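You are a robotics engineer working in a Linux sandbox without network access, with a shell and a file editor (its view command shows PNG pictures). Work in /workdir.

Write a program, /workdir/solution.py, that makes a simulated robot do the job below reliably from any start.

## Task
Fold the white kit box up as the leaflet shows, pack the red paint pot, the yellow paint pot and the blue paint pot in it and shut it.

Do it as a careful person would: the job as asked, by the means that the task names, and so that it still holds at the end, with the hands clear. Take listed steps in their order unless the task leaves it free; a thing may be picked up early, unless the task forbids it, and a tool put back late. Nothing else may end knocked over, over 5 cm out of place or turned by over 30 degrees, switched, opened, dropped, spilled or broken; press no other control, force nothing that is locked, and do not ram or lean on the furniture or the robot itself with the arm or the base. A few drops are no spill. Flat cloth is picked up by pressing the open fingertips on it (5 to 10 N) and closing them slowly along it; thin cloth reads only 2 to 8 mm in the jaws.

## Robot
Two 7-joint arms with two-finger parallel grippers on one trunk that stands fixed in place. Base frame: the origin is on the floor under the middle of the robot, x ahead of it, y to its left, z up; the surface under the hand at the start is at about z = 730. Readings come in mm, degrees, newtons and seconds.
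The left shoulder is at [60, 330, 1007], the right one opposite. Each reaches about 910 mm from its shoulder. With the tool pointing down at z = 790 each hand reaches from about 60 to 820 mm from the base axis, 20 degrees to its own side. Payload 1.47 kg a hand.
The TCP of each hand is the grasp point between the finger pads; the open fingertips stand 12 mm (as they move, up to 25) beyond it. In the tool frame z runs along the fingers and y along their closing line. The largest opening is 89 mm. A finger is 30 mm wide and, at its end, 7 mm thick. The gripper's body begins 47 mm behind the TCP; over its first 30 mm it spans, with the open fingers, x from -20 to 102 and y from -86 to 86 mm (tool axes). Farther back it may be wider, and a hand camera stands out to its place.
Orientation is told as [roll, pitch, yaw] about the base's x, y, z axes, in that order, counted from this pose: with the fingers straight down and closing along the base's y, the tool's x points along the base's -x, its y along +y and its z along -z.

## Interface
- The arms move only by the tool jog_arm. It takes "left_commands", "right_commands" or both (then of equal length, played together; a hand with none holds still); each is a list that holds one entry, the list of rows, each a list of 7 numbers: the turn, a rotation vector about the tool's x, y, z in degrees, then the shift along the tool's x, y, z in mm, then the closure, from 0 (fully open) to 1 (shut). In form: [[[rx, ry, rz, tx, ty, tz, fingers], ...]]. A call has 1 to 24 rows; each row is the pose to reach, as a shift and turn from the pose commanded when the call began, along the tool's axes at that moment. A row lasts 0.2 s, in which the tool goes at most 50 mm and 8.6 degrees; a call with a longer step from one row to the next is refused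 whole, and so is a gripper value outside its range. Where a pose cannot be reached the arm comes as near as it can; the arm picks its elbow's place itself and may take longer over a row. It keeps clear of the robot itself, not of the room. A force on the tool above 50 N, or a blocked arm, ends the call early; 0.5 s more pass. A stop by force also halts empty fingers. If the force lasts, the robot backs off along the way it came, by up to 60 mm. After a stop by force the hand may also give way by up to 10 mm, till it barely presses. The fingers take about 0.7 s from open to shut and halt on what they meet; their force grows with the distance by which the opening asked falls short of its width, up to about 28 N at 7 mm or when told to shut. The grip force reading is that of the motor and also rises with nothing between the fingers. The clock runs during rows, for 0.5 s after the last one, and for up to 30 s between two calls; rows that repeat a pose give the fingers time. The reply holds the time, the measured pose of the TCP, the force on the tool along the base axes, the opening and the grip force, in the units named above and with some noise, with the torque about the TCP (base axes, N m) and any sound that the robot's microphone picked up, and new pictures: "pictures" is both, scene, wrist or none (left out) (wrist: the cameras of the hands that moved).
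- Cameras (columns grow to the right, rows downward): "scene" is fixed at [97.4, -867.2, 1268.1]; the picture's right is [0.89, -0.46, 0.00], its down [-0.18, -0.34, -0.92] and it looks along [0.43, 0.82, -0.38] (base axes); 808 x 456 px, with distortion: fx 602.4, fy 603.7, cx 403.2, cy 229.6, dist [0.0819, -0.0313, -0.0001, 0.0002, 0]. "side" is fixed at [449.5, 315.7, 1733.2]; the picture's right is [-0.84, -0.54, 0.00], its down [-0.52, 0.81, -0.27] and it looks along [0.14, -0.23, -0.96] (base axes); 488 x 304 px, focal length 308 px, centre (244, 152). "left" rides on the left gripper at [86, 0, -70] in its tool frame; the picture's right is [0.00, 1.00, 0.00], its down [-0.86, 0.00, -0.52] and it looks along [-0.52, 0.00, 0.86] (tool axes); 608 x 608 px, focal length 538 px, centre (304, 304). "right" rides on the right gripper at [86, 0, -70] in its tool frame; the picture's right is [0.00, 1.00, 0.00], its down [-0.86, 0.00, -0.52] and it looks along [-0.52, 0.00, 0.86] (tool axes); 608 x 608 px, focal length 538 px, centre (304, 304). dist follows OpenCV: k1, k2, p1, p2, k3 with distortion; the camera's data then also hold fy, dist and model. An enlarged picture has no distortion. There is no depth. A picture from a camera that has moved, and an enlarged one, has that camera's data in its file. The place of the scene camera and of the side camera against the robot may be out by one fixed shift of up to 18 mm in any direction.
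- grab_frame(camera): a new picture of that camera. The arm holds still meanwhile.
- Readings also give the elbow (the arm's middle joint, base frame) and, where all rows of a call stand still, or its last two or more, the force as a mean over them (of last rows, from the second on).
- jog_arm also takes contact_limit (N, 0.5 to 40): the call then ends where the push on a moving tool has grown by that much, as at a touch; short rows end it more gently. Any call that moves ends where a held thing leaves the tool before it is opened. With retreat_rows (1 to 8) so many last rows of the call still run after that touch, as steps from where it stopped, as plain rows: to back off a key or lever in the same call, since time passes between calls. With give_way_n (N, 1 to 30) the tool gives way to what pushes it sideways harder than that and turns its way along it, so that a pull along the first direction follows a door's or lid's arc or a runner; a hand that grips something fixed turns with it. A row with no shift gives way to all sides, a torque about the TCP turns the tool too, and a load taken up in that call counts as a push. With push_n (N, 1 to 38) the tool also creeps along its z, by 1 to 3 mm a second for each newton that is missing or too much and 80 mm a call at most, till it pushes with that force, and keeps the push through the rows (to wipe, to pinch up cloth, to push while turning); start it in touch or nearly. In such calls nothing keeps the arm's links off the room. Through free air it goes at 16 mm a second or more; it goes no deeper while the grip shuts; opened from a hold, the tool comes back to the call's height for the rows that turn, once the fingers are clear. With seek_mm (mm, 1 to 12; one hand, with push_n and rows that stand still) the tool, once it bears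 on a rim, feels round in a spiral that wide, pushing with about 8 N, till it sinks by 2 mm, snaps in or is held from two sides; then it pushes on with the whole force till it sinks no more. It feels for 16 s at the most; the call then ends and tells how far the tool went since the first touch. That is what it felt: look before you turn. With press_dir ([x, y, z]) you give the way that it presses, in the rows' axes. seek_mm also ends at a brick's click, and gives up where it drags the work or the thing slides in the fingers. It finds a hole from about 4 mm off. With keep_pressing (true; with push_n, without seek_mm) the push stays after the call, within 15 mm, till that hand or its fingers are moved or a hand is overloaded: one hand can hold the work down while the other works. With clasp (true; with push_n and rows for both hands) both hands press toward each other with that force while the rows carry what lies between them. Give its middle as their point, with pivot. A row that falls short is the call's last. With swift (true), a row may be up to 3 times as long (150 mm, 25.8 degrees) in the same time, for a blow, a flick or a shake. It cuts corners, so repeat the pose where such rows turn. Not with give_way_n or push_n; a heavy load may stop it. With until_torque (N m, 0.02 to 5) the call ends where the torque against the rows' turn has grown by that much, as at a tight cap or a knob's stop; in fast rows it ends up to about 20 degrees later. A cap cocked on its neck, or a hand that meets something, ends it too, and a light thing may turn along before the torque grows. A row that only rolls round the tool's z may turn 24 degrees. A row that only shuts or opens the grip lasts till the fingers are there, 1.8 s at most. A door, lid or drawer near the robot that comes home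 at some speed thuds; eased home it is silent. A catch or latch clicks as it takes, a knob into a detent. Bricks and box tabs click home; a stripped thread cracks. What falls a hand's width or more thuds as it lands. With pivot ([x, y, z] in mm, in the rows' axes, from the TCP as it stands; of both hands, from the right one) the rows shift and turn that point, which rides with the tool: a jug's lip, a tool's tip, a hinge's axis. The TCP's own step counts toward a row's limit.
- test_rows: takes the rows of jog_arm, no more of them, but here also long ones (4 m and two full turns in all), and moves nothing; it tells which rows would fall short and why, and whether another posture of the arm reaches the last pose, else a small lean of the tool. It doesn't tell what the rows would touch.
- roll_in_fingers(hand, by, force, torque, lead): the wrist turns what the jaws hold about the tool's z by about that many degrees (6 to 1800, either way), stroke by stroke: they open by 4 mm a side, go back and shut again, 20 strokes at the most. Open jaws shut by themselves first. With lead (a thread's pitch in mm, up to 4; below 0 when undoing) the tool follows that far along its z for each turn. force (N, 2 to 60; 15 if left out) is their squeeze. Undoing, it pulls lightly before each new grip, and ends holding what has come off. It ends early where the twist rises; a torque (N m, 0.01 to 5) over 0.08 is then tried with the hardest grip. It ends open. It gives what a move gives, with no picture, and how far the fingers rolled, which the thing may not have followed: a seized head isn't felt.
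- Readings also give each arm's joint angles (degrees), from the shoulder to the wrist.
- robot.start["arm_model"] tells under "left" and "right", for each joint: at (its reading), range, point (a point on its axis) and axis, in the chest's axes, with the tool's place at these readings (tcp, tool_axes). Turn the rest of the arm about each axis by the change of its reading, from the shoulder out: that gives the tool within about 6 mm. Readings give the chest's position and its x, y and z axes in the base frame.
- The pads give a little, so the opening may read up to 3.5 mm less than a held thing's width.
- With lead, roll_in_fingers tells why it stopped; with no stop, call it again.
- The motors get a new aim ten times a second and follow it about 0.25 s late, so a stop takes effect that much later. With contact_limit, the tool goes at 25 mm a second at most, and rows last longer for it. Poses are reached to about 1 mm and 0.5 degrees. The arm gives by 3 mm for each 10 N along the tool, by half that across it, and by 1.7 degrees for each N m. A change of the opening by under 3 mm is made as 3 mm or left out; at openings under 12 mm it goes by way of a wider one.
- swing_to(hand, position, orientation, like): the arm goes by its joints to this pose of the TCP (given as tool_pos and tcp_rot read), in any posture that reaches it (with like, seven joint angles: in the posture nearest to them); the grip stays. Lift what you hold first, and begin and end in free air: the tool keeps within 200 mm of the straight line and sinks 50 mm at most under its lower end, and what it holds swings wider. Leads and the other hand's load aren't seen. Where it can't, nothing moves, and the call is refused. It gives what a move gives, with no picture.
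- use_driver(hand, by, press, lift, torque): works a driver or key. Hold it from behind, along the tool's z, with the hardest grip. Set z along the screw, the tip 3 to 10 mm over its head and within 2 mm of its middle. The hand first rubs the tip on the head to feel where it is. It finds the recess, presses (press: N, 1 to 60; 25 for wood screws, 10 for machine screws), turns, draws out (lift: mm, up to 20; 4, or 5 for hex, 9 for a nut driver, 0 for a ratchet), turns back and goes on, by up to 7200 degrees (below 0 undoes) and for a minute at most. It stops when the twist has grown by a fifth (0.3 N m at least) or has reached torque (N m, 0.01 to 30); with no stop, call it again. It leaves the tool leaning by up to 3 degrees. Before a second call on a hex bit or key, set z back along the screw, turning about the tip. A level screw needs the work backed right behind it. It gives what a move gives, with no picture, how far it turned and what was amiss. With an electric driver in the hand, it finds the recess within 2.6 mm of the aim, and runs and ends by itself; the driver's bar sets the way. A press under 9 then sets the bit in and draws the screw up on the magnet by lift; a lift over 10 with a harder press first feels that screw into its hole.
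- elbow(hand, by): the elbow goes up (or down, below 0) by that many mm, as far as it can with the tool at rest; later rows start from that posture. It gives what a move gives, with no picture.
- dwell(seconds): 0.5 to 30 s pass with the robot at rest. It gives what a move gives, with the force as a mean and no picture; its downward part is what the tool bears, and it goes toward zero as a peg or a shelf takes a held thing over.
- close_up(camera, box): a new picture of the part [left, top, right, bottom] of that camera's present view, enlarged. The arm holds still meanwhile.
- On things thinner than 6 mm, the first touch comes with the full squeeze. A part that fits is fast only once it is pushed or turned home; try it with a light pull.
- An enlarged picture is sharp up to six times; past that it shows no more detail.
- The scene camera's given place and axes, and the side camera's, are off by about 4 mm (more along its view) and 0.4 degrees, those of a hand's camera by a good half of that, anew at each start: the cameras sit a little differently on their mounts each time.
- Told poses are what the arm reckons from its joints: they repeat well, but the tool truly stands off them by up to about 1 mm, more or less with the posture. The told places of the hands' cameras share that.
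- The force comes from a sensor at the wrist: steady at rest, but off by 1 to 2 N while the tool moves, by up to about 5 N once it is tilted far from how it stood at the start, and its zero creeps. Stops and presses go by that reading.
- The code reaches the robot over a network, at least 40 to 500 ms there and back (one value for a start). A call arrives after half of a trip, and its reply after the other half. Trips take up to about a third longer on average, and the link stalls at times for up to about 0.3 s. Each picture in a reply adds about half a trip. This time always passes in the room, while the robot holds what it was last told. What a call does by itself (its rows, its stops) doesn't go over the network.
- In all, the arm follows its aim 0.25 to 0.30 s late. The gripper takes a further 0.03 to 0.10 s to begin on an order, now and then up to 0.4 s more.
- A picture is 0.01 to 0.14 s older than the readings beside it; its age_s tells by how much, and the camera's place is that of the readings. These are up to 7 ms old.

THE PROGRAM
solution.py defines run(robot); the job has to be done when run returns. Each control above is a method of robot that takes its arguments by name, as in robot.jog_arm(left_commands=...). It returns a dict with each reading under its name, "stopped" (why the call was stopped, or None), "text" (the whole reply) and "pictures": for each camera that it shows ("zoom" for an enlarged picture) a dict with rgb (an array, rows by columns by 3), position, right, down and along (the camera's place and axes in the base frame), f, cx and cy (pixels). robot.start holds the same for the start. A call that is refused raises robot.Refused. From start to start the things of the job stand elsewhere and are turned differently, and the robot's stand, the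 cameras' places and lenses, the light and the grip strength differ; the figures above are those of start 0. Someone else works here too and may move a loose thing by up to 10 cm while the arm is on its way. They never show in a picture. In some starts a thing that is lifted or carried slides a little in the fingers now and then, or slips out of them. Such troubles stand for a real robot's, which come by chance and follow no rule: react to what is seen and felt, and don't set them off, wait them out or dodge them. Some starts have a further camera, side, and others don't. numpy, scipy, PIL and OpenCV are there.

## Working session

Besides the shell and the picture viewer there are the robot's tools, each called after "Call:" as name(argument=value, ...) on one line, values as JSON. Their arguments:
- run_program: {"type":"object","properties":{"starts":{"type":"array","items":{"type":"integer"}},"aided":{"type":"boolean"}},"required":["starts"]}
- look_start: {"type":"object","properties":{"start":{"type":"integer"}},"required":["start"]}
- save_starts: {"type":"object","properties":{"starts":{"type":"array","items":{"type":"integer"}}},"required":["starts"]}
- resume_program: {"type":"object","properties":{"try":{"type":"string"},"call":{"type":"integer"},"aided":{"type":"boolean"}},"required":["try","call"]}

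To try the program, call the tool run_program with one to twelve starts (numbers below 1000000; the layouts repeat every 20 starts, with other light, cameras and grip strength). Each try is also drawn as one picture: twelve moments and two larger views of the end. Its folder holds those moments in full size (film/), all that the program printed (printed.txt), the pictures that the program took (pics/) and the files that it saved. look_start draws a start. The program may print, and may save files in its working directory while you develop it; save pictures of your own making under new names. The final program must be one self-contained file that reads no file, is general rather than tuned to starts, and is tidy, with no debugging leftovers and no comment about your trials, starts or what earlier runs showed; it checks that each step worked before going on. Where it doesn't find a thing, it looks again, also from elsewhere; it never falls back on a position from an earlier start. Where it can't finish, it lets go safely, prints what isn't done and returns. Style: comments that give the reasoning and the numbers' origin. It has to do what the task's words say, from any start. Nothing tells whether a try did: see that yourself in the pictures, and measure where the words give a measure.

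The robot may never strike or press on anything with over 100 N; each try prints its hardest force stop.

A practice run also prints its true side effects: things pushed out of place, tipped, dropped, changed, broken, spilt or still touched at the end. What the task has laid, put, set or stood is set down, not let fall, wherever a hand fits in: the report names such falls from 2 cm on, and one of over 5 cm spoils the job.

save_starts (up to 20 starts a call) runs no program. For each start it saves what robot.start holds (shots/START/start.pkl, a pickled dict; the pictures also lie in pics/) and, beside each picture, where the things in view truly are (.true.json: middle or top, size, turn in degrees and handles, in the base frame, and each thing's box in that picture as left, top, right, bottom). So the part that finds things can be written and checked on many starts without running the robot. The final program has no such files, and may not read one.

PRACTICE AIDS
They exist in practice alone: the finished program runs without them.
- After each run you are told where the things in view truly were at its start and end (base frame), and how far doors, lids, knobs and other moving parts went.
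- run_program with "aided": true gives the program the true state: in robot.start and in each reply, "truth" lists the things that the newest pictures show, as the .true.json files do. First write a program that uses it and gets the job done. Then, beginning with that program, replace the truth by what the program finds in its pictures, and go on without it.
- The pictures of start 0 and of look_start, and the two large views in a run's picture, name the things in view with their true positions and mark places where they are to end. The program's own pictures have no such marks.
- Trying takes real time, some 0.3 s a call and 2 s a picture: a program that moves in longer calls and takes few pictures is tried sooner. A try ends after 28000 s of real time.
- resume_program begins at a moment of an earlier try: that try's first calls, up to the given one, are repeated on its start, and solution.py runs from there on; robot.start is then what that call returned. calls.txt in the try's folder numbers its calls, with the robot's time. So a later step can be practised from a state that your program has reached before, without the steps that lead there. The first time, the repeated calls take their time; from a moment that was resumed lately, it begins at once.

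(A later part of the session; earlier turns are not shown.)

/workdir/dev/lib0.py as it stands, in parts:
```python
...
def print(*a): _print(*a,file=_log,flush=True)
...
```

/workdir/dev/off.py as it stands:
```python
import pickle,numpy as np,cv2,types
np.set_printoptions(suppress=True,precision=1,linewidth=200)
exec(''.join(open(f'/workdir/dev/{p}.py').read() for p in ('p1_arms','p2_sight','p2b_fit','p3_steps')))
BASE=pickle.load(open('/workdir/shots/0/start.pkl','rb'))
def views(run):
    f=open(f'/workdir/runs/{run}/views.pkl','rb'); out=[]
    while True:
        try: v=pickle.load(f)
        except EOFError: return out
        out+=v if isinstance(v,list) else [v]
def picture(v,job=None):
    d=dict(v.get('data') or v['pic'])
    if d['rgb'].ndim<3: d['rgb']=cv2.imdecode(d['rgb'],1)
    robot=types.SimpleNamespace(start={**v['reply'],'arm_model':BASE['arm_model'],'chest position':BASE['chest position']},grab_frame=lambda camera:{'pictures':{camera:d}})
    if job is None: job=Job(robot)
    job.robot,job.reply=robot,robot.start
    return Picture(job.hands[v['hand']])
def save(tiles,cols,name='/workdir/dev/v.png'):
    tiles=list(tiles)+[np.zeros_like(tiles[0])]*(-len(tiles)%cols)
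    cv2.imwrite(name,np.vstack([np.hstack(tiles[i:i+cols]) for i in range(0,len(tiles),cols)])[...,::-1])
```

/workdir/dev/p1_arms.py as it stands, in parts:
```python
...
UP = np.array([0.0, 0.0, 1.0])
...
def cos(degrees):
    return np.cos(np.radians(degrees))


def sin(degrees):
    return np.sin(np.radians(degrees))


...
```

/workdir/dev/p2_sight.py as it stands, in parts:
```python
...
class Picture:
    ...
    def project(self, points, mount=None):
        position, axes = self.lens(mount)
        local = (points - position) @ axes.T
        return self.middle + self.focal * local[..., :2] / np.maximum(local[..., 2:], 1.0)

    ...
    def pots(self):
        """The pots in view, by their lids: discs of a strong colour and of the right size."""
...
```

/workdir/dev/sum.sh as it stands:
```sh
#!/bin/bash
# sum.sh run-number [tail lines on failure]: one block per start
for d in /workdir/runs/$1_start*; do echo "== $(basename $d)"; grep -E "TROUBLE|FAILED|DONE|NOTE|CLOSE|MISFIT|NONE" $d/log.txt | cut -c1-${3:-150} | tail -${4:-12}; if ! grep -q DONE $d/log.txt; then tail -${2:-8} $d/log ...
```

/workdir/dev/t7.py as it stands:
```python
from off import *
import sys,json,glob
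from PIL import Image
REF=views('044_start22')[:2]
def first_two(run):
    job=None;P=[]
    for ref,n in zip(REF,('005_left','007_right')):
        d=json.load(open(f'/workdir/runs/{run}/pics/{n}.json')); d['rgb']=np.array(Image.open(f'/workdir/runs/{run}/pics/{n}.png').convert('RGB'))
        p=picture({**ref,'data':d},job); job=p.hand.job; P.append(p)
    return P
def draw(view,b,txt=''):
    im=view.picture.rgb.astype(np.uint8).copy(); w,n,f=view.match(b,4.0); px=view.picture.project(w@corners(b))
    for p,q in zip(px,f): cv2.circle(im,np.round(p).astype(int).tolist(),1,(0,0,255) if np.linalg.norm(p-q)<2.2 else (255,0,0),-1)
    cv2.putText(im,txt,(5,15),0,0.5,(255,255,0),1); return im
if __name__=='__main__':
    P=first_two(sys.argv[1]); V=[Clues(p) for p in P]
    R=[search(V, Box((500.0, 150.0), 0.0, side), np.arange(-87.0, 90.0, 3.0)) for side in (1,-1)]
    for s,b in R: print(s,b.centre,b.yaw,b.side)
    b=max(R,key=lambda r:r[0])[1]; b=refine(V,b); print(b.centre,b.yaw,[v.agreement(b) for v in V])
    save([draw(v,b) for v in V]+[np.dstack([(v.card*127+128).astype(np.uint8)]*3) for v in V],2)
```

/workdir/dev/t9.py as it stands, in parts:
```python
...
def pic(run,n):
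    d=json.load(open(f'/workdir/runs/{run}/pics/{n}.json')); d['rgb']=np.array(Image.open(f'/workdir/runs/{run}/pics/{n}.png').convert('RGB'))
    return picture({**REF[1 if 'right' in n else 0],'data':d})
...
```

Call:
run_program(starts=[44,53,57,33,35,50,42,48], aided=true)

```text
start 44: the program ran to its end; ended at 460 s after 218 calls; force stops 0; side effects: none; picture: runs/049_start44/film.png
truly, at the start (base frame, mm): white kit box middle [626.0, 142.0, 731.0], turned -6.0 degrees; red paint pot middle [568.0, -282.0, 744.0], turned -98.0 degrees; white kit box inside top [626.0, 144.0, 733.0], turned -6.0 degrees; yellow paint pot middle [621.0, -173.0, 744.0], turned -132.0 degrees; blue paint pot middle [758.0, -245.0, 744.0], turned 172.0 degrees; white kit box left side middle [503.0, 156.0, 731.0], turned to 0.0 degrees (shut 90.0, open 0.0); white kit box left front ear middle [491.0, 44.0, 731.0], turned to -0.0 degrees (shut 90.0, open 0.0); white kit box left back ear middle [516.0, 268.0, 731.0], turned to 0.0 degrees (shut 90.0, open 0.0); white kit box front wall middle [613.0, 29.0, 731.0], turned to -0.0 degrees (shut 90.0, open 0.0); white kit box wall top middle [610.0, 0.0, 731.0], turned to -0.0 degrees (shut 90.0, open 0.0); white kit box inner wall middle [607.0, -30.0, 731.0], turned to -0.0 degrees (shut 90.0, open 0.0); white kit box back wall middle [639.0, 255.0, 731.0], turned to -0.0 degrees (shut 90.0, open 0.0); white kit box left lid wing middle [539.0, 378.0, 731.0], turned to 0.0 degrees (shut 90.0, open 0.0); white kit box right side middle [748.0, 128.0, 731.0], turned to 0.0 degrees (shut 90.0, open 0.0); white kit box right front ear middle [736.0, 16.0, 731.0], turned to -0.0 degrees (shut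 90.0, open 0.0); white kit box lid middle [651.0, 362.0, 731.0], turned to 0.0 degrees (shut 90.0, open 0.0)
truly, at the end (base frame, mm): white kit box middle [517.0, 189.0, 731.0], turned 1.0 degrees; red paint pot middle [568.0, -282.0, 744.0], turned -98.0 degrees; white kit box inside top [517.0, 191.0, 733.0], turned 1.0 degrees; yellow paint pot middle [621.0, -173.0, 744.0], turned -132.0 degrees; blue paint pot middle [758.0, -245.0, 744.0], turned 172.0 degrees; white kit box right back ear middle [584.0, 275.0, 758.0], turned to 87.2 degrees (shut 90.0, open 0.0); white kit box left back ear middle [449.0, 274.0, 758.0], turned to 85.5 degrees (shut 90.0, open 0.0); white kit box back wall middle [516.0, 302.0, 732.0], turned to 0.0 degrees (shut 90.0, open 0.0); white kit box right side middle [614.0, 190.0, 758.0], turned to 89.1 degrees (shut 90.0, open 0.0); white kit box left side middle [421.0, 188.0, 758.0], turned to 89.1 degrees (shut 90.0, open 0.0); white kit box wall top middle [519.0, 106.0, 785.0], turned to 86.1 degrees (shut 90.0, open 0.0); white kit box inner wall middle [519.0, 109.0, 759.0], turned to 93.1 degrees (shut 90.0, open 0.0); white kit box front wall middle [519.0, 102.0, 758.0], turned to 89.5 degrees (shut 90.0, open 0.0); white kit box right front ear middle [586.0, 107.0, 758.0], turned to 89.6 degrees (shut 90.0, open 0.0); white kit box left front ear middle [451.0, 105.0, 758.0], turned to 89.6 degrees (shut 90.0, open 0.0); white kit box lid middle [514.0, 410.0, 732.0], turned to -0.0 degrees (shut 90.0, open 0.0)
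truly, parts that move: white kit box left side turns from 90 (shut) to 0 (open) degrees: 0 at the start, 0 to 144.5 on the way, 89.1 at the end; white kit box left front ear turns from 90 (shut) to 0 (open) degrees: -0 at the start, -23.1 to 164 on the way, 89.6 at the end; white kit box left back ear turns from 90 (shut) to 0 (open) degrees: 0 at the start, -23 to 162.4 on the way, 85.5 at the end; white kit box front wall turns from 90 (shut) to 0 (open) degrees: -0 at the start, -0.1 to 90.6 on the way, 89.5 at the end; white kit box wall top turns from 90 (shut) to 0 (open) degrees: -0 at the start, -0 to 87.5 on the way, 86.1 at the end; white kit box inner wall turns from 90 (shut) to 0 (open) degrees: -0 at the start, -0 to 121.7 on the way, 93.1 at the end; white kit box back wall turns from 90 (shut) to 0 (open) degrees: -0 at the start, -1.3 to 0.3 on the way, 0 at the end; white kit box left lid wing turns from 90 (shut) to 0 (open) degrees: 0 at the start, 0 to 0 on the way, 0 at the end

start 53: the program ran to its end; ended at 444 s after 202 calls; force stops 0; side effects: none; picture: runs/049_start53/film.png
truly, at the start (base frame, mm): white kit box middle [438.0, 122.0, 731.0], turned -11.0 degrees; red paint pot middle [655.0, -100.0, 744.0], turned -19.0 degrees; white kit box inside top [438.0, 124.0, 733.0], turned -11.0 degrees; yellow paint pot middle [509.0, -224.0, 744.0], turned 86.0 degrees; blue paint pot middle [657.0, -233.0, 744.0], turned 76.0 degrees; white kit box back wall middle [459.0, 233.0, 731.0], turned to -0.0 degrees (shut 90.0, open 0.0); white kit box inner wall middle [405.0, -47.0, 731.0], turned to -0.0 degrees (shut 90.0, open 0.0); white kit box wall top middle [410.0, -19.0, 731.0], turned to -0.0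 degrees (shut 90.0, open 0.0); white kit box left back ear middle [338.0, 256.0, 731.0], turned to 0.0 degrees (shut 90.0, open 0.0); white kit box right back ear middle [580.0, 209.0, 731.0], turned to 0.0 degrees (shut 90.0, open 0.0); white kit box lid middle [480.0, 339.0, 731.0], turned to 0.0 degrees (shut 90.0, open 0.0); white kit box left side middle [317.0, 145.0, 731.0], turned to -0.0 degrees (shut 90.0, open 0.0); white kit box right side middle [559.0, 99.0, 731.0], turned to 0.0 degrees (shut 90.0, open 0.0); white kit box front wall middle [416.0, 11.0, 731.0], turned to -0.0 degrees (shut 90.0, open 0.0); white kit box left lid wing middle [370.0, 364.0, 731.0], turned to 0.0 degrees (shut 90.0, open 0.0); white kit box right front ear middle [537.0, -12.0, 731.0], turned to -0.0 degrees (shut 90.0, open 0.0)
truly, at the end (base frame, mm): white kit box middle [430.0, 187.0, 732.0], turned 0.0 degrees; red paint pot middle [655.0, -100.0, 744.0], turned -19.0 degrees; white kit box inside top [430.0, 188.0, 733.0], turned 0.0 degrees; yellow paint pot middle [509.0, -224.0, 744.0], turned 86.0 degrees; blue paint pot middle [657.0, -233.0, 744.0], turned 76.0 degrees; white kit box right back ear middle [497.0, 271.0, 759.0], turned to 87.3 degrees (shut 90.0, open 0.0); white kit box left back ear middle [362.0, 272.0, 759.0], turned to 85.7 degrees (shut 90.0, open 0.0); white kit box back wall middle [429.0, 300.0, 732.0], turned to -0.0 degrees (shut 90.0, open 0.0); white kit box right side middle [527.0, 187.0, 758.0], turned to 89.0 degrees (shut 90.0, open 0.0); white kit box left side middle [333.0, 186.0, 758.0], turned to 89.0 degrees (shut 90.0, open 0.0); white kit box wall top middle [430.0, 103.0, 785.0], turned to 84.7 degrees (shut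 90.0, open 0.0); white kit box inner wall middle [430.0, 107.0, 759.0], turned to 94.5 degrees (shut 90.0, open 0.0); white kit box front wall middle [430.0, 100.0, 758.0], turned to 89.5 degrees (shut 90.0, open 0.0); white kit box right front ear middle [498.0, 103.0, 759.0], turned to 89.6 degrees (shut 90.0, open 0.0); white kit box left front ear middle [362.0, 103.0, 759.0], turned to 89.6 degrees (shut 90.0, open 0.0); white kit box lid middle [429.0, 408.0, 731.0], turned to 0.0 degrees (shut 90.0, open 0.0)
truly, parts that move: white kit box back wall turns from 90 (shut) to 0 (open) degrees: -0 at the start, -1.5 to 0.3 on the way, -0 at the end; white kit box inner wall turns from 90 (shut) to 0 (open) degrees: -0 at the start, -0 to 122.3 on the way, 94.5 at the end; white kit box wall top turns from 90 (shut) to 0 (open) degrees: -0 at the start, -0 to 86.1 on the way, 84.7 at the end; white kit box left back ear turns from 90 (shut) to 0 (open) degrees: 0 at the start, -22.8 to 161.6 on the way, 85.7 at the end; white kit box right back ear turns from 90 (shut) to 0 (open) degrees: 0 at the start, -13.7 to 164.2 on the way, 87.3 at the end; white kit box lid turns from 90 (shut) to 0 (open) degrees: 0 at the start, -0.6 to 0 on the way, 0 at the end; white kit box left side turns from 90 (shut) to 0 (open) degrees: -0 at the start, -0 to 144.4 on the way, 89 at the end; white kit box right side turns from 90 (shut) to 0 (open) degrees: 0 at the start, 0 to 141.3 on the way, 89 at the end

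start 57: the program ran to its end; ended at 463 s after 208 calls; force stops 0; side effects: none; picture: runs/049_start57/film.png
truly, at the start (base frame, mm): white kit box middle [600.0, 121.0, 731.0], turned 22.0 degrees; red paint pot middle [633.0, -173.0, 744.0], turned 177.0 degrees; white kit box inside top [600.0, 123.0, 733.0], turned 22.0 degrees; yellow paint pot middle [536.0, -196.0, 744.0], turned -168.0 degrees; blue paint pot middle [714.0, -263.0, 744.0], turned -14.0 degrees; white kit box left back ear middle [444.0, 180.0, 731.0], turned to 0.0 degrees (shut 90.0, open 0.0); white kit box left side middle [486.0, 76.0, 731.0], turned to 0.0 degrees (shut 90.0, open 0.0); white kit box left lid wing middle [413.0, 289.0, 731.0], turned to 0.0 degrees (shut 90.0, open 0.0); white kit box back wall middle [558.0, 227.0, 731.0], turned to -0.0 degrees (shut 90.0, open 0.0); white kit box lid middle [518.0, 327.0, 731.0], turned to -0.0 degrees (shut 90.0, open 0.0); white kit box left front ear middle [528.0, -29.0, 731.0], turned to -0.0 degrees (shut 90.0, open 0.0); white kit box lid flap middle [480.0, 423.0, 731.0], turned to 0.0 degrees (shut 90.0, open 0.0); white kit box right back ear middle [673.0, 272.0, 731.0], turned to 0.0 degrees (shut 90.0, open 0.0); white kit box front wall middle [642.0, 16.0, 731.0], turned to -0.0 degrees (shut 90.0, open 0.0); white kit box right lid wing middle [622.0, 372.0, 731.0], turned to 0.0 degrees (shut 90.0, open 0.0); white kit box right side middle [715.0, 167.0, 731.0], turned to 0.0 degrees (shut 90.0, open 0.0)
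truly, at the end (base frame, mm): white kit box middle [568.0, 190.0, 731.0], turned 0.0 degrees; red paint pot middle [633.0, -173.0, 744.0], turned 177.0 degrees; white kit box inside top [568.0, 191.0, 733.0], turned 0.0 degrees; yellow paint pot middle [536.0, -196.0, 744.0], turned -168.0 degrees; blue paint pot middle [714.0, -263.0, 744.0], turned -14.0 degrees; white kit box left back ear middle [500.0, 275.0, 759.0], turned to 85.6 degrees (shut 90.0, open 0.0); white kit box right back ear middle [635.0, 275.0, 759.0], turned to 86.7 degrees (shut 90.0, open 0.0); white kit box back wall middle [567.0, 303.0, 732.0], turned to 0.2 degrees (shut 90.0, open 0.0); white kit box left side middle [471.0, 189.0, 758.0], turned to 89.0 degrees (shut 90.0, open 0.0); white kit box right side middle [665.0, 190.0, 758.0], turned to 89.0 degrees (shut 90.0, open 0.0); white kit box wall top middle [569.0, 106.0, 785.0], turned to 85.2 degrees (shut 90.0, open 0.0); white kit box inner wall middle [569.0, 110.0, 759.0], turned to 94.0 degrees (shut 90.0, open 0.0); white kit box front wall middle [569.0, 103.0, 758.0], turned to 89.5 degrees (shut 90.0, open 0.0); white kit box left front ear middle [501.0, 106.0, 759.0], turned to 89.6 degrees (shut 90.0, open 0.0); white kit box right front ear middle [636.0, 107.0, 759.0], turned to 89.6 degrees (shut 90.0, open 0.0); white kit box lid middle [566.0, 411.0, 732.0], turned to -0.3 degrees (shut 90.0, open 0.0)
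truly, parts that move: white kit box left back ear turns from 90 (shut) to 0 (open) degrees: 0 at the start, -21 to 161.1 on the way, 85.6 at the end; white kit box left side turns from 90 (shut) to 0 (open) degrees: 0 at the start, 0 to 143.8 on the way, 89 at the end; white kit box left lid wing turns from 90 (shut) to 0 (open) degrees: 0 at the start, 0 to 0 on the way, 0 at the end; white kit box back wall turns from 90 (shut) to 0 (open) degrees: -0 at the start, -1.5 to 0.3 on the way, 0.2 at the end; white kit box lid turns from 90 (shut) to 0 (open) degrees: -0 at the start, -0.6 to 0.2 on the way, -0.3 at the end; white kit box left front ear turns from 90 (shut) to 0 (open) degrees: -0 at the start, -21.1 to 167.1 on the way, 89.6 at the end; white kit box lid flap turns from 90 (shut) to 0 (open) degrees: 0 at the start, 0 to 0 on the way, 0 at the end; white kit box right back ear turns from 90 (shut) to 0 (open) degrees: 0 at the start, -9.8 to 163.9 on the way, 86.7 at the end

start 33: the program ran to its end; ended at 432 s after 204 calls; force stops 0; side effects: none; picture: runs/049_start33/film.png
truly, at the start (base frame, mm): white kit box middle [438.0, 122.0, 731.0], turned -11.0 degrees; red paint pot middle [655.0, -100.0, 744.0], turned -19.0 degrees; white kit box inside top [438.0, 124.0, 733.0], turned -11.0 degrees; yellow paint pot middle [509.0, -224.0, 744.0], turned 86.0 degrees; blue paint pot middle [657.0, -233.0, 744.0], turned 76.0 degrees; white kit box back wall middle [459.0, 233.0, 731.0], turned to -0.0 degrees (shut 90.0, open 0.0); white kit box right side middle [559.0, 99.0, 731.0], turned to 0.0 degrees (shut 90.0, open 0.0); white kit box front wall middle [416.0, 11.0, 731.0], turned to -0.0 degrees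 (shut 90.0, open 0.0); white kit box left side middle [317.0, 145.0, 731.0], turned to -0.0 degrees (shut 90.0, open 0.0); white kit box wall top middle [410.0, -19.0, 731.0], turned to -0.0 degrees (shut 90.0, open 0.0); white kit box right back ear middle [580.0, 209.0, 731.0], turned to 0.0 degrees (shut 90.0, open 0.0); white kit box left back ear middle [338.0, 256.0, 731.0], turned to 0.0 degrees (shut 90.0, open 0.0); white kit box right front ear middle [537.0, -12.0, 731.0], turned to -0.0 degrees (shut 90.0, open 0.0); white kit box left front ear middle [296.0, 35.0, 731.0], turned to -0.0 degrees (shut 90.0, open 0.0); white kit box inner wall middle [405.0, -47.0, 731.0], turned to -0.0 degrees (shut 90.0, open 0.0); white kit box lid middle [480.0, 339.0, 731.0], turned to 0.0 degrees (shut 90.0, open 0.0)
truly, at the end (base frame, mm): white kit box middle [427.0, 186.0, 732.0], turned 1.0 degrees; red paint pot middle [655.0, -100.0, 744.0], turned -19.0 degrees; white kit box inside top [427.0, 188.0, 733.0], turned 1.0 degrees; yellow paint pot middle [509.0, -224.0, 744.0], turned 86.0 degrees; blue paint pot middle [657.0, -233.0, 744.0], turned 76.0 degrees; white kit box left back ear middle [359.0, 270.0, 759.0], turned to 87.5 degrees (shut 90.0, open 0.0); white kit box right back ear middle [494.0, 273.0, 759.0], turned to 85.4 degrees (shut 90.0, open 0.0); white kit box back wall middle [426.0, 300.0, 732.0], turned to -0.1 degrees (shut 90.0, open 0.0); white kit box left side middle [330.0, 185.0, 758.0], turned to 89.1 degrees (shut 90.0, open 0.0); white kit box right side middle [524.0, 188.0, 758.0], turned to 89.1 degrees (shut 90.0, open 0.0); white kit box wall top middle [428.0, 103.0, 785.0], turned to 86.8 degrees (shut 90.0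, open 0.0); white kit box inner wall middle [428.0, 107.0, 759.0], turned to 92.4 degrees (shut 90.0, open 0.0); white kit box front wall middle [428.0, 99.0, 758.0], turned to 89.5 degrees (shut 90.0, open 0.0); white kit box left front ear middle [361.0, 102.0, 758.0], turned to 89.6 degrees (shut 90.0, open 0.0); white kit box right front ear middle [496.0, 104.0, 758.0], turned to 89.6 degrees (shut 90.0, open 0.0); white kit box lid middle [424.0, 408.0, 731.0], turned to 0.1 degrees (shut 90.0, open 0.0)
truly, parts that move: white kit box back wall turns from 90 (shut) to 0 (open) degrees: -0 at the start, -1.5 to 0.3 on the way, -0.1 at the end; white kit box right side turns from 90 (shut) to 0 (open) degrees: 0 at the start, 0 to 141.2 on the way, 89.1 at the end; white kit box front wall turns from 90 (shut) to 0 (open) degrees: -0 at the start, -0.1 to 90.7 on the way, 89.5 at the end; white kit box left side turns from 90 (shut) to 0 (open) degrees: -0 at the start, -0 to 142.8 on the way, 89.1 at the end; white kit box wall top turns from 90 (shut) to 0 (open) degrees: -0 at the start, -0 to 88.2 on the way, 86.8 at the end; white kit box right back ear turns from 90 (shut) to 0 (open) degrees: 0 at the start, -13.6 to 161.6 on the way, 85.4 at the end; white kit box left back ear turns from 90 (shut) to 0 (open) degrees: 0 at the start, -18.4 to 165.6 on the way, 87.5 at the end; white kit box right front ear turns from 90 (shut) to 0 (open) degrees: -0 at the start, -13.6 to 163.8 on the way, 89.6 at the end

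start 35: the program ran to its end; ended at 430 s after 204 calls; force stops 0; side effects: none; picture: runs/049_start35/film.png
truly, at the start (base frame, mm): white kit box middle [594.0, 122.0, 731.0], turned 5.0 degrees; red paint pot middle [793.0, -90.0, 744.0], turned -156.0 degrees; white kit box inside top [594.0, 124.0, 733.0], turned 5.0 degrees; yellow paint pot middle [568.0, -201.0, 744.0], turned -22.0 degrees; blue paint pot middle [661.0, -135.0, 744.0], turned -7.0 degrees; white kit box left side middle [471.0, 112.0, 731.0], turned to 0.0 degrees (shut 90.0, open 0.0); white kit box left back ear middle [462.0, 224.0, 731.0], turned to 0.0 degrees (shut 90.0, open 0.0); white kit box back wall middle [585.0, 235.0, 731.0], turned to -0.0 degrees (shut 90.0, open 0.0); white kit box left front ear middle [481.0, 0.0, 731.0], turned to -0.0 degrees (shut 90.0, open 0.0); white kit box left lid wing middle [464.0, 337.0, 731.0], turned to 0.0 degrees (shut 90.0, open 0.0); white kit box inner wall middle [608.0, -50.0, 731.0], turned to -0.0 degrees (shut 90.0, open 0.0); white kit box wall top middle [606.0, -21.0, 731.0], turned to -0.0 degrees (shut 90.0, open 0.0); white kit box front wall middle [603.0, 9.0, 731.0], turned to -0.0 degrees (shut 90.0, open 0.0); white kit box lid middle [576.0, 343.0, 731.0], turned to 0.0 degrees (shut 90.0, open 0.0); white kit box right side middle [717.0, 132.0, 731.0], turned to 0.0 degrees (shut 90.0, open 0.0); white kit box right back ear middle [708.0, 244.0, 731.0], turned to 0.0 degrees (shut 90.0, open 0.0)
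truly, at the end (base frame, mm): white kit box middle [514.0, 190.0, 732.0], turned 1.0 degrees; red paint pot middle [793.0, -90.0, 744.0], turned -156.0 degrees; white kit box inside top [514.0, 191.0, 733.0], turned 1.0 degrees; yellow paint pot middle [568.0, -201.0, 744.0], turned -22.0 degrees; blue paint pot middle [661.0, -135.0, 744.0], turned -7.0 degrees; white kit box left back ear middle [445.0, 274.0, 758.0], turned to 86.5 degrees (shut 90.0, open 0.0); white kit box right back ear middle [580.0, 276.0, 758.0], turned to 86.8 degrees (shut 90.0, open 0.0); white kit box back wall middle [512.0, 303.0, 732.0], turned to -0.0 degrees (shut 90.0, open 0.0); white kit box left side middle [417.0, 188.0, 758.0], turned to 89.1 degrees (shut 90.0, open 0.0); white kit box right side middle [611.0, 192.0, 758.0], turned to 89.1 degrees (shut 90.0, open 0.0); white kit box wall top middle [515.0, 106.0, 785.0], turned to 87.3 degrees (shut 90.0, open 0.0); white kit box inner wall middle [515.0, 110.0, 759.0], turned to 92.0 degrees (shut 90.0, open 0.0); white kit box front wall middle [515.0, 103.0, 758.0], turned to 89.5 degrees (shut 90.0, open 0.0); white kit box left front ear middle [448.0, 105.0, 758.0], turned to 89.6 degrees (shut 90.0, open 0.0); white kit box right front ear middle [583.0, 108.0, 758.0], turned to 89.6 degrees (shut 90.0, open 0.0); white kit box lid middle [510.0, 411.0, 731.0], turned to 0.0 degrees (shut 90.0, open 0.0)
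truly, parts that move: white kit box left side turns from 90 (shut) to 0 (open) degrees: 0 at the start, 0 to 143.1 on the way, 89.1 at the end; white kit box left back ear turns from 90 (shut) to 0 (open) degrees: 0 at the start, -19.1 to 164.3 on the way, 86.5 at the end; white kit box back wall turns from 90 (shut) to 0 (open) degrees: -0 at the start, -1.7 to 0.3 on the way, -0 at the end; white kit box left front ear turns from 90 (shut) to 0 (open) degrees: -0 at the start, -19.2 to 162.1 on the way, 89.6 at the end; white kit box left lid wing turns from 90 (shut) to 0 (open) degrees: 0 at the start, 0 to 0 on the way, 0 at the end; white kit box inner wall turns from 90 (shut) to 0 (open) degrees: -0 at the start, -0 to 122.1 on the way, 92 at the end; white kit box wall top turns from 90 (shut) to 0 (open) degrees: -0 at the start, -0 to 88.6 on the way, 87.3 at the end; white kit box front wall turns from 90 (shut) to 0 (open) degrees: -0 at the start, -0.1 to 90.9 on the way, 89.5 at the end

start 50: the program ran to its end; ended at 432 s after 206 calls; force stops 0; side effects: none; picture: runs/049_start50/film.png
truly, at the start (base frame, mm): white kit box middle [460.0, 92.0, 731.0], turned 27.0 degrees; red paint pot middle [492.0, -261.0, 744.0], turned -37.0 degrees; white kit box inside top [460.0, 93.0, 733.0], turned 27.0 degrees; yellow paint pot middle [347.0, -288.0, 744.0], turned 33.0 degrees; blue paint pot middle [625.0, -153.0, 744.0], turned 13.0 degrees; white kit box front wall middle [511.0, -9.0, 731.0], turned to -0.0 degrees (shut 90.0, open 0.0); white kit box back wall middle [410.0, 193.0, 731.0], turned to -0.0 degrees (shut 90.0, open 0.0); white kit box left side middle [350.0, 37.0, 731.0], turned to 0.0 degrees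 (shut 90.0, open 0.0); white kit box right side middle [571.0, 147.0, 731.0], turned to 0.0 degrees (shut 90.0, open 0.0); white kit box wall top middle [525.0, -36.0, 731.0], turned to -0.0 degrees (shut 90.0, open 0.0); white kit box left front ear middle [401.0, -64.0, 731.0], turned to -0.0 degrees (shut 90.0, open 0.0); white kit box left back ear middle [300.0, 137.0, 731.0], turned to 0.0 degrees (shut 90.0, open 0.0); white kit box right front ear middle [621.0, 46.0, 731.0], turned to -0.0 degrees (shut 90.0, open 0.0); white kit box right back ear middle [520.0, 248.0, 731.0], turned to 0.0 degrees (shut 90.0, open 0.0); white kit box inner wall middle [538.0, -62.0, 731.0], turned to -0.0 degrees (shut 90.0, open 0.0); white kit box lid middle [361.0, 290.0, 731.0], turned to -0.0 degrees (shut 90.0, open 0.0)
truly, at the end (base frame, mm): white kit box middle [427.0, 187.0, 731.0], turned 1.0 degrees; red paint pot middle [492.0, -261.0, 744.0], turned -37.0 degrees; white kit box inside top [427.0, 189.0, 733.0], turned 1.0 degrees; yellow paint pot middle [347.0, -288.0, 744.0], turned 33.0 degrees; blue paint pot middle [625.0, -153.0, 744.0], turned 13.0 degrees; white kit box left back ear middle [358.0, 271.0, 758.0], turned to 87.1 degrees (shut 90.0, open 0.0); white kit box right back ear middle [494.0, 273.0, 758.0], turned to 85.4 degrees (shut 90.0, open 0.0); white kit box back wall middle [426.0, 300.0, 731.0], turned to 0.0 degrees (shut 90.0, open 0.0); white kit box left side middle [330.0, 186.0, 758.0], turned to 89.1 degrees (shut 90.0, open 0.0); white kit box right side middle [524.0, 188.0, 758.0], turned to 89.1 degrees (shut 90.0, open 0.0); white kit box wall top middle [428.0, 103.0, 785.0], turned to 86.2 degrees (shut 90.0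, open 0.0); white kit box inner wall middle [428.0, 107.0, 759.0], turned to 93.0 degrees (shut 90.0, open 0.0); white kit box front wall middle [428.0, 100.0, 758.0], turned to 89.5 degrees (shut 90.0, open 0.0); white kit box left front ear middle [360.0, 103.0, 758.0], turned to 89.6 degrees (shut 90.0, open 0.0); white kit box right front ear middle [495.0, 104.0, 758.0], turned to 89.6 degrees (shut 90.0, open 0.0); white kit box lid middle [424.0, 408.0, 731.0], turned to -0.0 degrees (shut 90.0, open 0.0)
truly, parts that move: white kit box front wall turns from 90 (shut) to 0 (open) degrees: -0 at the start, -0.1 to 90.5 on the way, 89.5 at the end; white kit box back wall turns from 90 (shut) to 0 (open) degrees: -0 at the start, -1 to 0.3 on the way, 0 at the end; white kit box left side turns from 90 (shut) to 0 (open) degrees: 0 at the start, 0 to 143.1 on the way, 89.1 at the end; white kit box right side turns from 90 (shut) to 0 (open) degrees: 0 at the start, 0 to 142 on the way, 89.1 at the end; white kit box wall top turns from 90 (shut) to 0 (open) degrees: -0 at the start, -0 to 87.6 on the way, 86.2 at the end; white kit box left front ear turns from 90 (shut) to 0 (open) degrees: -0 at the start, -19.1 to 161.7 on the way, 89.6 at the end; white kit box left back ear turns from 90 (shut) to 0 (open) degrees: 0 at the start, -19.1 to 164.2 on the way, 87.1 at the end; white kit box right front ear turns from 90 (shut) to 0 (open) degrees: -0 at the start, -15.9 to 164 on the way, 89.6 at the end

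start 42: the program ran to its end; ended at 484 s after 219 calls; force stops 0; side effects: none; picture: runs/049_start42/film.png
truly, at the start (base frame, mm): white kit box middle [459.0, 167.0, 731.0], turned -9.0 degrees; red paint pot middle [435.0, -197.0, 744.0], turned -122.0 degrees; white kit box inside top [459.0, 169.0, 733.0], turned -9.0 degrees; yellow paint pot middle [438.0, -99.0, 744.0], turned 18.0 degrees; blue paint pot middle [522.0, -193.0, 744.0], turned 121.0 degrees; white kit box back wall middle [476.0, 279.0, 731.0], turned to -0.0 degrees (shut 90.0, open 0.0); white kit box left back ear middle [354.0, 297.0, 731.0], turned to 0.0 degrees (shut 90.0, open 0.0); white kit box right back ear middle [598.0, 260.0, 731.0], turned to 0.0 degrees (shut 90.0, open 0.0); white kit box lid middle [492.0, 386.0, 731.0], turned to 0.0 degrees (shut 90.0, open 0.0); white kit box left side middle [337.0, 186.0, 731.0], turned to 0.0 degrees (shut 90.0, open 0.0); white kit box right side middle [581.0, 149.0, 731.0], turned to 0.0 degrees (shut 90.0, open 0.0); white kit box left lid wing middle [381.0, 406.0, 731.0], turned to 0.0 degrees (shut 90.0, open 0.0); white kit box right lid wing middle [604.0, 372.0, 731.0], turned to 0.0 degrees (shut 90.0, open 0.0); kit box leaflet middle [746.0, 268.0, 863.0], turned -92.0 degrees; white kit box front wall middle [442.0, 55.0, 731.0], turned to -0.0 degrees (shut 90.0, open 0.0); white kit box wall top middle [438.0, 26.0, 731.0], turned to -0.0 degrees (shut 90.0, open 0.0)
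truly, at the end (base frame, mm): white kit box middle [429.0, 186.0, 731.0], turned 1.0 degrees; red paint pot middle [435.0, -197.0, 744.0], turned -122.0 degrees; white kit box inside top [428.0, 188.0, 733.0], turned 1.0 degrees; yellow paint pot middle [351.0, -166.0, 744.0], turned 19.0 degrees; blue paint pot middle [522.0, -193.0, 744.0], turned 121.0 degrees; white kit box left back ear middle [360.0, 271.0, 758.0], turned to 86.3 degrees (shut 90.0, open 0.0); white kit box right back ear middle [495.0, 272.0, 758.0], turned to 87.0 degrees (shut 90.0, open 0.0); white kit box back wall middle [427.0, 300.0, 732.0], turned to 0.0 degrees (shut 90.0, open 0.0); white kit box left side middle [332.0, 185.0, 758.0], turned to 89.1 degrees (shut 90.0, open 0.0); white kit box right side middle [525.0, 187.0, 758.0], turned to 89.1 degrees (shut 90.0, open 0.0); white kit box wall top middle [430.0, 103.0, 785.0], turned to 86.3 degrees (shut 90.0, open 0.0); white kit box inner wall middle [429.0, 107.0, 759.0], turned to 92.9 degrees (shut 90.0, open 0.0); white kit box front wall middle [430.0, 99.0, 758.0], turned to 89.5 degrees (shut 90.0, open 0.0); white kit box left front ear middle [362.0, 102.0, 758.0], turned to 89.6 degrees (shut 90.0, open 0.0); white kit box right front ear middle [497.0, 104.0, 758.0], turned to 89.6 degrees (shut 90.0, open 0.0); white kit box lid middle [426.0, 408.0, 732.0], turned to -0.0 degrees (shut 90.0, open 0.0)
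truly, parts that move: white kit box back wall turns from 90 (shut) to 0 (open) degrees: -0 at the start, -1.4 to 0.3 on the way, 0 at the end; white kit box left back ear turns from 90 (shut) to 0 (open) degrees: 0 at the start, -21.3 to 162.2 on the way, 86.3 at the end; white kit box right back ear turns from 90 (shut) to 0 (open) degrees: 0 at the start, -17.5 to 163.7 on the way, 87 at the end; white kit box lid turns from 90 (shut) to 0 (open) degrees: 0 at the start, -0.4 to 0.1 on the way, -0 at the end; white kit box left side turns from 90 (shut) to 0 (open) degrees: 0 at the start, 0 to 143.9 on the way, 89.1 at the end; white kit box right side turns from 90 (shut) to 0 (open) degrees: 0 at the start, 0 to 142.6 on the way, 89.1 at the end; white kit box left lid wing turns from 90 (shut) to 0 (open) degrees: 0 at the start, 0 to 0.1 on the way, 0 at the end; white kit box right lid wing turns from 90 (shut) to 0 (open) degrees: 0 at the start, 0 to 0 on the way, 0 at the end

start 48: the program ran to its end; ended at 500 s after 204 calls; force stops 0; side effects: none; picture: runs/049_start48/film.png
truly, at the start (base frame, mm): white kit box middle [495.0, 72.0, 731.0], turned -3.0 degrees; red paint pot middle [639.0, -172.0, 744.0], turned -26.0 degrees; white kit box inside top [495.0, 74.0, 733.0], turned -3.0 degrees; yellow paint pot middle [330.0, -146.0, 744.0], turned 1.0 degrees; blue paint pot middle [493.0, -189.0, 744.0], turned 90.0 degrees; white kit box inner wall middle [487.0, -100.0, 731.0], turned to -0.0 degrees (shut 90.0, open 0.0); white kit box left side middle [372.0, 78.0, 731.0], turned to 0.0 degrees (shut 90.0, open 0.0); white kit box back wall middle [500.0, 186.0, 731.0], turned to -0.0 degrees (shut 90.0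, open 0.0); white kit box wall top middle [488.0, -71.0, 731.0], turned to -0.0 degrees (shut 90.0, open 0.0); white kit box left back ear middle [377.0, 190.0, 731.0], turned to 0.0 degrees (shut 90.0, open 0.0); white kit box front wall middle [490.0, -41.0, 731.0], turned to -0.0 degrees (shut 90.0, open 0.0); white kit box right front ear middle [613.0, -46.0, 731.0], turned to -0.0 degrees (shut 90.0, open 0.0); white kit box left front ear middle [367.0, -35.0, 731.0], turned to -0.0 degrees (shut 90.0, open 0.0); white kit box right side middle [618.0, 67.0, 731.0], turned to -0.0 degrees (shut 90.0, open 0.0); white kit box lid middle [504.0, 293.0, 731.0], turned to 0.0 degrees (shut 90.0, open 0.0); white kit box right back ear middle [623.0, 179.0, 731.0], turned to 0.0 degrees (shut 90.0, open 0.0)
truly, at the end (base frame, mm): white kit box middle [428.0, 187.0, 731.0], turned 0.0 degrees; red paint pot middle [639.0, -172.0, 744.0], turned -26.0 degrees; white kit box inside top [428.0, 189.0, 733.0], turned 0.0 degrees; yellow paint pot middle [330.0, -146.0, 744.0], turned 1.0 degrees; blue paint pot middle [493.0, -189.0, 744.0], turned 90.0 degrees; white kit box left back ear middle [360.0, 271.0, 758.0], turned to 88.6 degrees (shut 90.0, open 0.0); white kit box right back ear middle [495.0, 273.0, 758.0], turned to 86.1 degrees (shut 90.0, open 0.0); white kit box back wall middle [427.0, 300.0, 732.0], turned to 0.0 degrees (shut 90.0, open 0.0); white kit box left side middle [331.0, 187.0, 758.0], turned to 89.0 degrees (shut 90.0, open 0.0); white kit box right side middle [525.0, 188.0, 758.0], turned to 89.0 degrees (shut 90.0, open 0.0); white kit box wall top middle [428.0, 104.0, 785.0], turned to 85.4 degrees (shut 90.0, open 0.0);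 white kit box inner wall middle [428.0, 107.0, 759.0], turned to 93.8 degrees (shut 90.0, open 0.0); white kit box front wall middle [428.0, 100.0, 758.0], turned to 89.5 degrees (shut 90.0, open 0.0); white kit box left front ear middle [360.0, 103.0, 759.0], turned to 89.6 degrees (shut 90.0, open 0.0); white kit box right front ear middle [496.0, 104.0, 759.0], turned to 89.6 degrees (shut 90.0, open 0.0); white kit box lid middle [427.0, 408.0, 732.0], turned to -0.1 degrees (shut 90.0, open 0.0)
truly, parts that move: white kit box inner wall turns from 90 (shut) to 0 (open) degrees: -0 at the start, -0 to 123.9 on the way, 93.8 at the end; white kit box left side turns from 90 (shut) to 0 (open) degrees: 0 at the start, 0 to 142.2 on the way, 89 at the end; white kit box back wall turns from 90 (shut) to 0 (open) degrees: -0 at the start, -1.5 to 0.3 on the way, 0 at the end; white kit box wall top turns from 90 (shut) to 0 (open) degrees: -0 at the start, -0 to 86.7 on the way, 85.4 at the end; white kit box left back ear turns from 90 (shut) to 0 (open) degrees: 0 at the start, -16.8 to 165.4 on the way, 88.6 at the end; white kit box front wall turns from 90 (shut) to 0 (open) degrees: -0 at the start, -0.1 to 90.5 on the way, 89.5 at the end; white kit box right front ear turns from 90 (shut) to 0 (open) degrees: -0 at the start, -17.1 to 160 on the way, 89.6 at the end; white kit box left front ear turns from 90 (shut) to 0 (open) degrees: -0 at the start, -16.8 to 166.9 on the way, 89.6 at the end
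```

```bash
cd /workdir; dev/sum.sh 049 | grep -v LOOK; for d in runs/049_*; do echo $d; grep -E "go_under" $d/log.txt | cut -c1-170; done
```

```text
== 049_start33
  NOTE heard: click, click
DONE t 432.3
== 049_start35
  NOTE heard: click, click
DONE t 430.3
== 049_start42
  NOTE heard: click, click
DONE t 483.6
== 049_start44
  NOTE heard: click, click
DONE t 460.2
== 049_start48
  NOTE stopped in row 7 (right hand): the held thing left the tool; the commanded pose is now the measured one [-1.0, -0.6, 4.6] [0.0, 0.8, 0.6]
  NOTE heard: click, click
DONE t 499.1
== 049_start50
  NOTE stopped in row 9 (right hand): the held thing left the tool; the commanded pose is now the measured one [-0.7, -0.4, 4.3] [-0.1, 1.2, -1.3]
  NOTE heard: click, click
DONE t 432.2
== 049_start53
  NOTE heard: click, click
DONE t 443.5
== 049_start57
  NOTE heard: click, click
DONE t 463.0
23:09
runs/049_start33
 180 r go_under<roll_over [  35.9 -214.2   12.2] F [0.3 0.5 0.3] w 0.0 q [132  18 -32]  -0.0 2.2 25.2 86.3 86.8
 181 r go_under<roll_over [  35.8 -190.5    4.2] F [ 0.   0.  -0.3] w 0.0 q [130  15 -30]  1.6 3.6 26.4 86.3 86.8
 182 r go_under<roll_over [  35.8 -176.5   30.7] F [-0.9 -1.1 -1.2] w 0.0 q [130  18 -25]  10.5 7.5 36.2 86.3 86.7
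runs/049_start35
 180 r go_under<roll_over [  35.3 -211.8   12.5] F [ 0.3  0.  -1.2] w 0.0 q [112  43 -35]  -0.0 3.7 24.5 85.7 86.2
 181 r go_under<roll_over [  34.3 -187.5    4.6] F [ 0.1 -0.4 -1.4] w 0.0 q [110  41 -33]  1.7 5.2 25.8 85.7 86.2
 182 r go_under<roll_over [  34.8 -174.4   31.7] F [ 1.  -0.7 -2.3] w 0.0 q [110  41 -29]  11.3 8.7 34.3 85.7 86.2
runs/049_start42
 195 r go_under<roll_over [  34.3 -213.8   12.3] F [ 0.5 -0.2  1.2] w 0.0 q [131  21 -33]  0.1 4.2 23.3 86.2 87.1
 196 r go_under<roll_over [  35.3 -190.3    5.1] F [ 0.3 -0.8  0.7] w 0.0 q [128  18 -32]  1.4 5.4 24.2 86.2 87.1
 197 r go_under<roll_over [  34.7 -176.    30.9] F [ 0.4 -1.5  0.3] w 0.0 q [128  20 -26]  9.7 9.9 34.3 86.2 87.1
runs/049_start44
 194 r go_under<roll_over [  34.6 -211.    13.8] F [-0.7 -0.1 -1.3] w 0.0 q [111  48 -36]  -0.0 2.9 24.5 87.0 85.3
 195 r go_under<roll_over [  35.  -187.1    4.8] F [-0.7 -0.2 -1.4] w 0.0 q [108  46 -35]  1.9 4.8 26.4 87.0 85.3
 196 r go_under<roll_over [  34.8 -173.9   32.7] F [-0.1 -1.6 -2.2] w 0.0 q [108  46 -30]  11.6 8.3 35.0 87.0 85.3
runs/049_start48
 178 r go_under<roll_over [  32.  -215.1   11.7] F [ 0.2 -0.5  0.2] w 0.0 q [133  17 -28]  -0.0 1.9 26.9 89.5 85.6
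 179 r go_under<roll_over [  32.7 -191.6    4. ] F [ 0.4 -1.2 -0.3] w 0.0 q [130  14 -27]  0.8 2.5 27.2 89.5 85.6
 180 r go_under<roll_over [  32.6 -177.6   29.9] F [ 0.5 -0.7 -0.8] w 0.0 q [130  17 -22]  8.6 6.9 37.9 89.5 85.6
runs/049_start50
 180 r go_under<roll_over [  34.5 -215.1   12.2] F [0.1 0.  0. ] w 0.0 q [131  22 -35]  0.4 4.6 24.4 85.5 86.9
 181 r go_under<roll_over [  35.4 -190.5    5.4] F [ 0.   0.1 -0.2] w 0.0 q [128  19 -34]  1.4 5.2 24.9 85.5 86.9
 182 r go_under<roll_over [  35.3 -176.8   31.2] F [-0.2 -0.7 -1. ] w 0.0 q [128  21 -28]  9.6 9.4 34.8 85.5 86.9
runs/049_start53
 178 r go_under<roll_over [  36.1 -212.8   12.6] F [0.5 1.  0.9] w 0.0 q [132  16 -28]  -0.0 3.4 24.4 85.5 87.4
 179 r go_under<roll_over [  36.7 -188.7    5.1] F [ 0.5 -0.3  0.1] w 0.0 q [130  13 -26]  1.6 4.8 25.8 85.5 87.4
 180 r go_under<roll_over [  36.2 -175.2   31.6] F [-0.5 -0.3 -0.1] w 0.0 q [129  16 -21]  10.8 8.6 34.4 85.5 87.4
runs/049_start57
 184 r go_under<roll_over [  32.5 -212.5   12.3] F [ 0.6  0.2 -0.2] w 0.0 q [101  50 -32]  -0.0 1.2 26.8 88.9 85.0
 185 r go_under<roll_over [  32.4 -188.1    4.6] F [ 0.2 -0.5 -0.5] w 0.0 q [ 98  48 -30]  1.8 2.7 28.5 88.9 85.0
 186 r go_under<roll_over [  32.3 -174.5   31.2] F [ 0.7 -1.3 -1.5] w 0.0 q [ 98  48 -26]  10.9 6.4 38.0 88.9 85.0
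```

```bash
cd /workdir; cat dev/t9.py; ls runs/047_start42/pics | tail -40 | tr '\n' ' '; cat runs/047_start42/printed.txt; ls dev; cat dev/t3.py | head -50
```

```text
from t7 import *
def pic(run,n):
    d=json.load(open(f'/workdir/runs/{run}/pics/{n}.json')); d['rgb']=np.array(Image.open(f'/workdir/runs/{run}/pics/{n}.png').convert('RGB'))
    return picture({**REF[1 if 'right' in n else 0],'data':d})
if __name__=='__main__':
  T=[]
  for n,col in (('386_right','yellow'),('398_right','yellow'),('384_right','red'),('396_right','yellow')):
    p=pic('047_start42',n); c=p.pots().get(col,np.array([400,-130,730.])); q=p.project(c+15*UP); print(c,p.position)
    x0,y0=np.clip((q-110).astype(int),0,388); im=cv2.resize(p.rgb.astype(np.uint8)[y0:y0+220,x0:x0+220],None,fx=2.5,fy=2.5,interpolation=cv2.INTER_CUBIC); T.append(im)
  save(T,2)
340_left.json 340_left.png 344_left.json 344_left.png 365_left.json 365_left.png 371_right.json 371_right.png 377_left.json 377_left.png 384_right.json 384_right.png 386_right.json 386_right.png 396_right.json 396_right.png 398_right.json 398_right.png 404_left.json 404_left.png 411_right.json 411_right.png 413_right.json 413_right.png 420_left.json 420_left.png 427_right.json 427_right.png 430_left.json 430_left.png 431_left.json 431_left.png 434_left.json 434_left.png 464_left.json 464_left.png 466_left.json 466_left.png 487_right.json 487_right.png Could not pack the yellow pot: what the right hand held has slipped from it.
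The box is folded, packed and shut.
__pycache__
build.sh
core.py
dbg.py
e.py
e_front.py
e_lid0.py
e_wings.py
fallback_038.py
fallback_047.py
fitk.py
geo.py
geo2.py
h.py
kin.py
last.sh
lib0.py
m_scene0.png
m_scene1.png
m_side0.png
m_side1.png
mont.py
off.py
opts.py
p1_arms.py
p2_sight.py
p2b_fit.old
p2b_fit.py
p3_steps.py
rec.py
sum.sh
t1.py
t2.py
t3.py
t4.py
t5.py
t6.py
t7.py
t8.py
t9.py
t_survey.py
v.png
vis.py
from off import *
import sys,time
SH={'near side':'NS','far side':'FS','near back ear':'NBE','far back ear':'FBE','near front ear':'NFE','far front ear':'FFE','front wall':'FW','wall top':'WT','inner wall':'IW','back wall':'BW','lid':'LID','near wing':'NW','far wing':'FWG','flap':'LF'}
def unsure(v): return v['bent'] if isinstance(v['bent'],dict) else {k:v['true'][3][k]//20*20+10 for k in v['bent'][::-1]}
def calib(V):
    job=None; P=[]
    S=[v for v in V if v['who'] in('overlook<survey','calibrate<survey')][:6]
    for v in S: p=picture(v,job); job=p.hand.job; P.append(p)
    t=time.time(); b=find_blank(P[:2]); t1=time.time(); T=Box(*S[0]['true'])
    print('blank',b.centre-T.centre,round(b.yaw-T.yaw,2),b.side==T.side,round(t1-t,1),'s')
    b=fit_mounts(P,b); np.set_printoptions(precision=2)
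    print('mounts',b.centre-T.centre,round(b.yaw-T.yaw,2),[h.mount for h in job.hands.values()],[round(Clues(p).agreement(b),2) for p in P],round(time.time()-t1,1),'s'); np.set_printoptions(precision=1)
    return job,b
def draw(view,b,txt=''):
    im=view.picture.rgb.astype(np.uint8).copy(); w,n,f=view.match(b,4.0); px=view.picture.project(w@corners(b))
    for p,q in zip(px,f): cv2.circle(im,np.round(p).astype(int).tolist(),1,(0,0,255) if np.linalg.norm(p-q)<2.2 else (255,0,0),-1)
    cv2.putText(im,txt,(5,15),0,0.5,(255,255,0),1); return im
if __name__=='__main__':
  for run in sys.argv[1].split(','):
    V=views(run); job,b=calib(V); T=[]; want=[int(a) for a in sys.argv[2].split(',')] if len(sys.argv)>2 else None
    for v in V:
        if not v['who'].startswith('look') or (want and v['call'] not in want): continue
        p=picture(v,job); tr=Box(*v['true']); pr=Box(*v['prior']); t=time.time(); f=fit_box(p,pr,unsure(v)); t=time.time()-t
        view=Clues(p)
        if f is None: print(v['call'],'NONE',round(view.agreement(refine([view],tr,list(v['bent']))),2),v['bent'])
        else: print(v['call'],v['hand'][0],f.centre-tr.centre,round(f.yaw-tr.yaw,1),'ag',round(view.agreement(f),2),' '.join(f'{SH[k]} {f.angles[k]:.0f}/{tr.angles[k]:.0f}' for k in v['bent']),f'{t:.1f}s')
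        if want: T.append(draw(view,f or tr,str(v['call'])))
    if want: save(T,3)
```

```bash
cd /workdir/dev; cat off.py t7.py; cat > t10.py <<'E'
from t9 import *
BANDS=((-14.5,-10.5,20.5,1),(-10.5,5.5,21.8,0),(5.5,14.5,23.0,1))
def rings(c,axis):
    a=np.cross(axis,[0.3,0.5,0.81]); a/=np.linalg.norm(a); b=np.cross(axis,a); t=np.arange(0,360,10.)
    circ=np.outer(cos(t),a)+np.outer(sin(t),b)
    return [(np.r_[c+axis*h0+r*circ,c+axis*h1+r*circ],col) for h0,h1,r,col in BANDS]
T=[]
for n,col,s in (('386_right','yellow',1),('398_right','yellow',-1),('384_right','red',1),('411_right','blue',1),('413_right','blue',1),('427_right','yellow',-1)):
    p=pic('047_start42',n); P=p.pots(); print(n,P)
    if col not in P: continue
    c=P[col]; q=p.project(c+15*UP)
    x0,y0=np.clip((q-100).astype(int),0,408); im=cv2.resize(p.rgb.astype(np.uint8)[y0:y0+200,x0:x0+200],None,fx=2.5,fy=2.5,interpolation=cv2.INTER_CUBIC)
    for R,_ in rings(c+14.5*UP,s*UP):
        for q in p.project(R): cv2.circle(im,np.round((q-[x0,y0]+.5)*2.5).astype(int).tolist(),1,(255,0,255),-1)
    T.append(im)
save(T,3)
E
python3 t10.py
```

```text
import pickle,numpy as np,cv2,types
np.set_printoptions(suppress=True,precision=1,linewidth=200)
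exec(''.join(open(f'/workdir/dev/{p}.py').read() for p in ('p1_arms','p2_sight','p2b_fit','p3_steps')))
BASE=pickle.load(open('/workdir/shots/0/start.pkl','rb'))
def views(run):
    f=open(f'/workdir/runs/{run}/views.pkl','rb'); out=[]
    while True:
        try: v=pickle.load(f)
        except EOFError: return out
        out+=v if isinstance(v,list) else [v]
def picture(v,job=None):
    d=dict(v.get('data') or v['pic'])
    if d['rgb'].ndim<3: d['rgb']=cv2.imdecode(d['rgb'],1)
    robot=types.SimpleNamespace(start={**v['reply'],'arm_model':BASE['arm_model'],'chest position':BASE['chest position']},grab_frame=lambda camera:{'pictures':{camera:d}})
    if job is None: job=Job(robot)
    job.robot,job.reply=robot,robot.start
    return Picture(job.hands[v['hand']])
def save(tiles,cols,name='/workdir/dev/v.png'):
    tiles=list(tiles)+[np.zeros_like(tiles[0])]*(-len(tiles)%cols)
    cv2.imwrite(name,np.vstack([np.hstack(tiles[i:i+cols]) for i in range(0,len(tiles),cols)])[...,::-1])
from off import *
import sys,json,glob
from PIL import Image
REF=views('044_start22')[:2]
def first_two(run):
    job=None;P=[]
    for ref,n in zip(REF,('005_left','007_right')):
        d=json.load(open(f'/workdir/runs/{run}/pics/{n}.json')); d['rgb']=np.array(Image.open(f'/workdir/runs/{run}/pics/{n}.png').convert('RGB'))
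        p=picture({**ref,'data':d},job); job=p.hand.job; P.append(p)
    return P
def draw(view,b,txt=''):
    im=view.picture.rgb.astype(np.uint8).copy(); w,n,f=view.match(b,4.0); px=view.picture.project(w@corners(b))
    for p,q in zip(px,f): cv2.circle(im,np.round(p).astype(int).tolist(),1,(0,0,255) if np.linalg.norm(p-q)<2.2 else (255,0,0),-1)
    cv2.putText(im,txt,(5,15),0,0.5,(255,255,0),1); return im
if __name__=='__main__':
    P=first_two(sys.argv[1]); V=[Clues(p) for p in P]
    R=[search(V, Box((500.0, 150.0), 0.0, side), np.arange(-87.0, 90.0, 3.0)) for side in (1,-1)]
    for s,b in R: print(s,b.centre,b.yaw,b.side)
    b=max(R,key=lambda r:r[0])[1]; b=refine(V,b); print(b.centre,b.yaw,[v.agreement(b) for v in V])
    save([draw(v,b) for v in V]+[np.dstack([(v.card*127+128).astype(np.uint8)]*3) for v in V],2)
386_right {'yellow': array([ 353.9, -164.5,  730. ]), 'blue': array([ 518.8, -191.7,  730. ])}
398_right {'yellow': array([ 371. , -245.4,  730. ]), 'blue': array([ 520.4, -192.4,  730. ])}
384_right {'red': array([479.8,  60.6, 730. ])}
411_right {'red': array([479.5,  60. , 730. ]), 'yellow': array([386.3,  58.2, 730. ])}
413_right {'blue': array([ 523.8, -191.2,  730. ])}
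427_right {'red': array([479.8,  60. , 730. ]), 'yellow': array([386.4,  58. , 730. ]), 'blue': array([434.7,   9.1, 730. ])}
```

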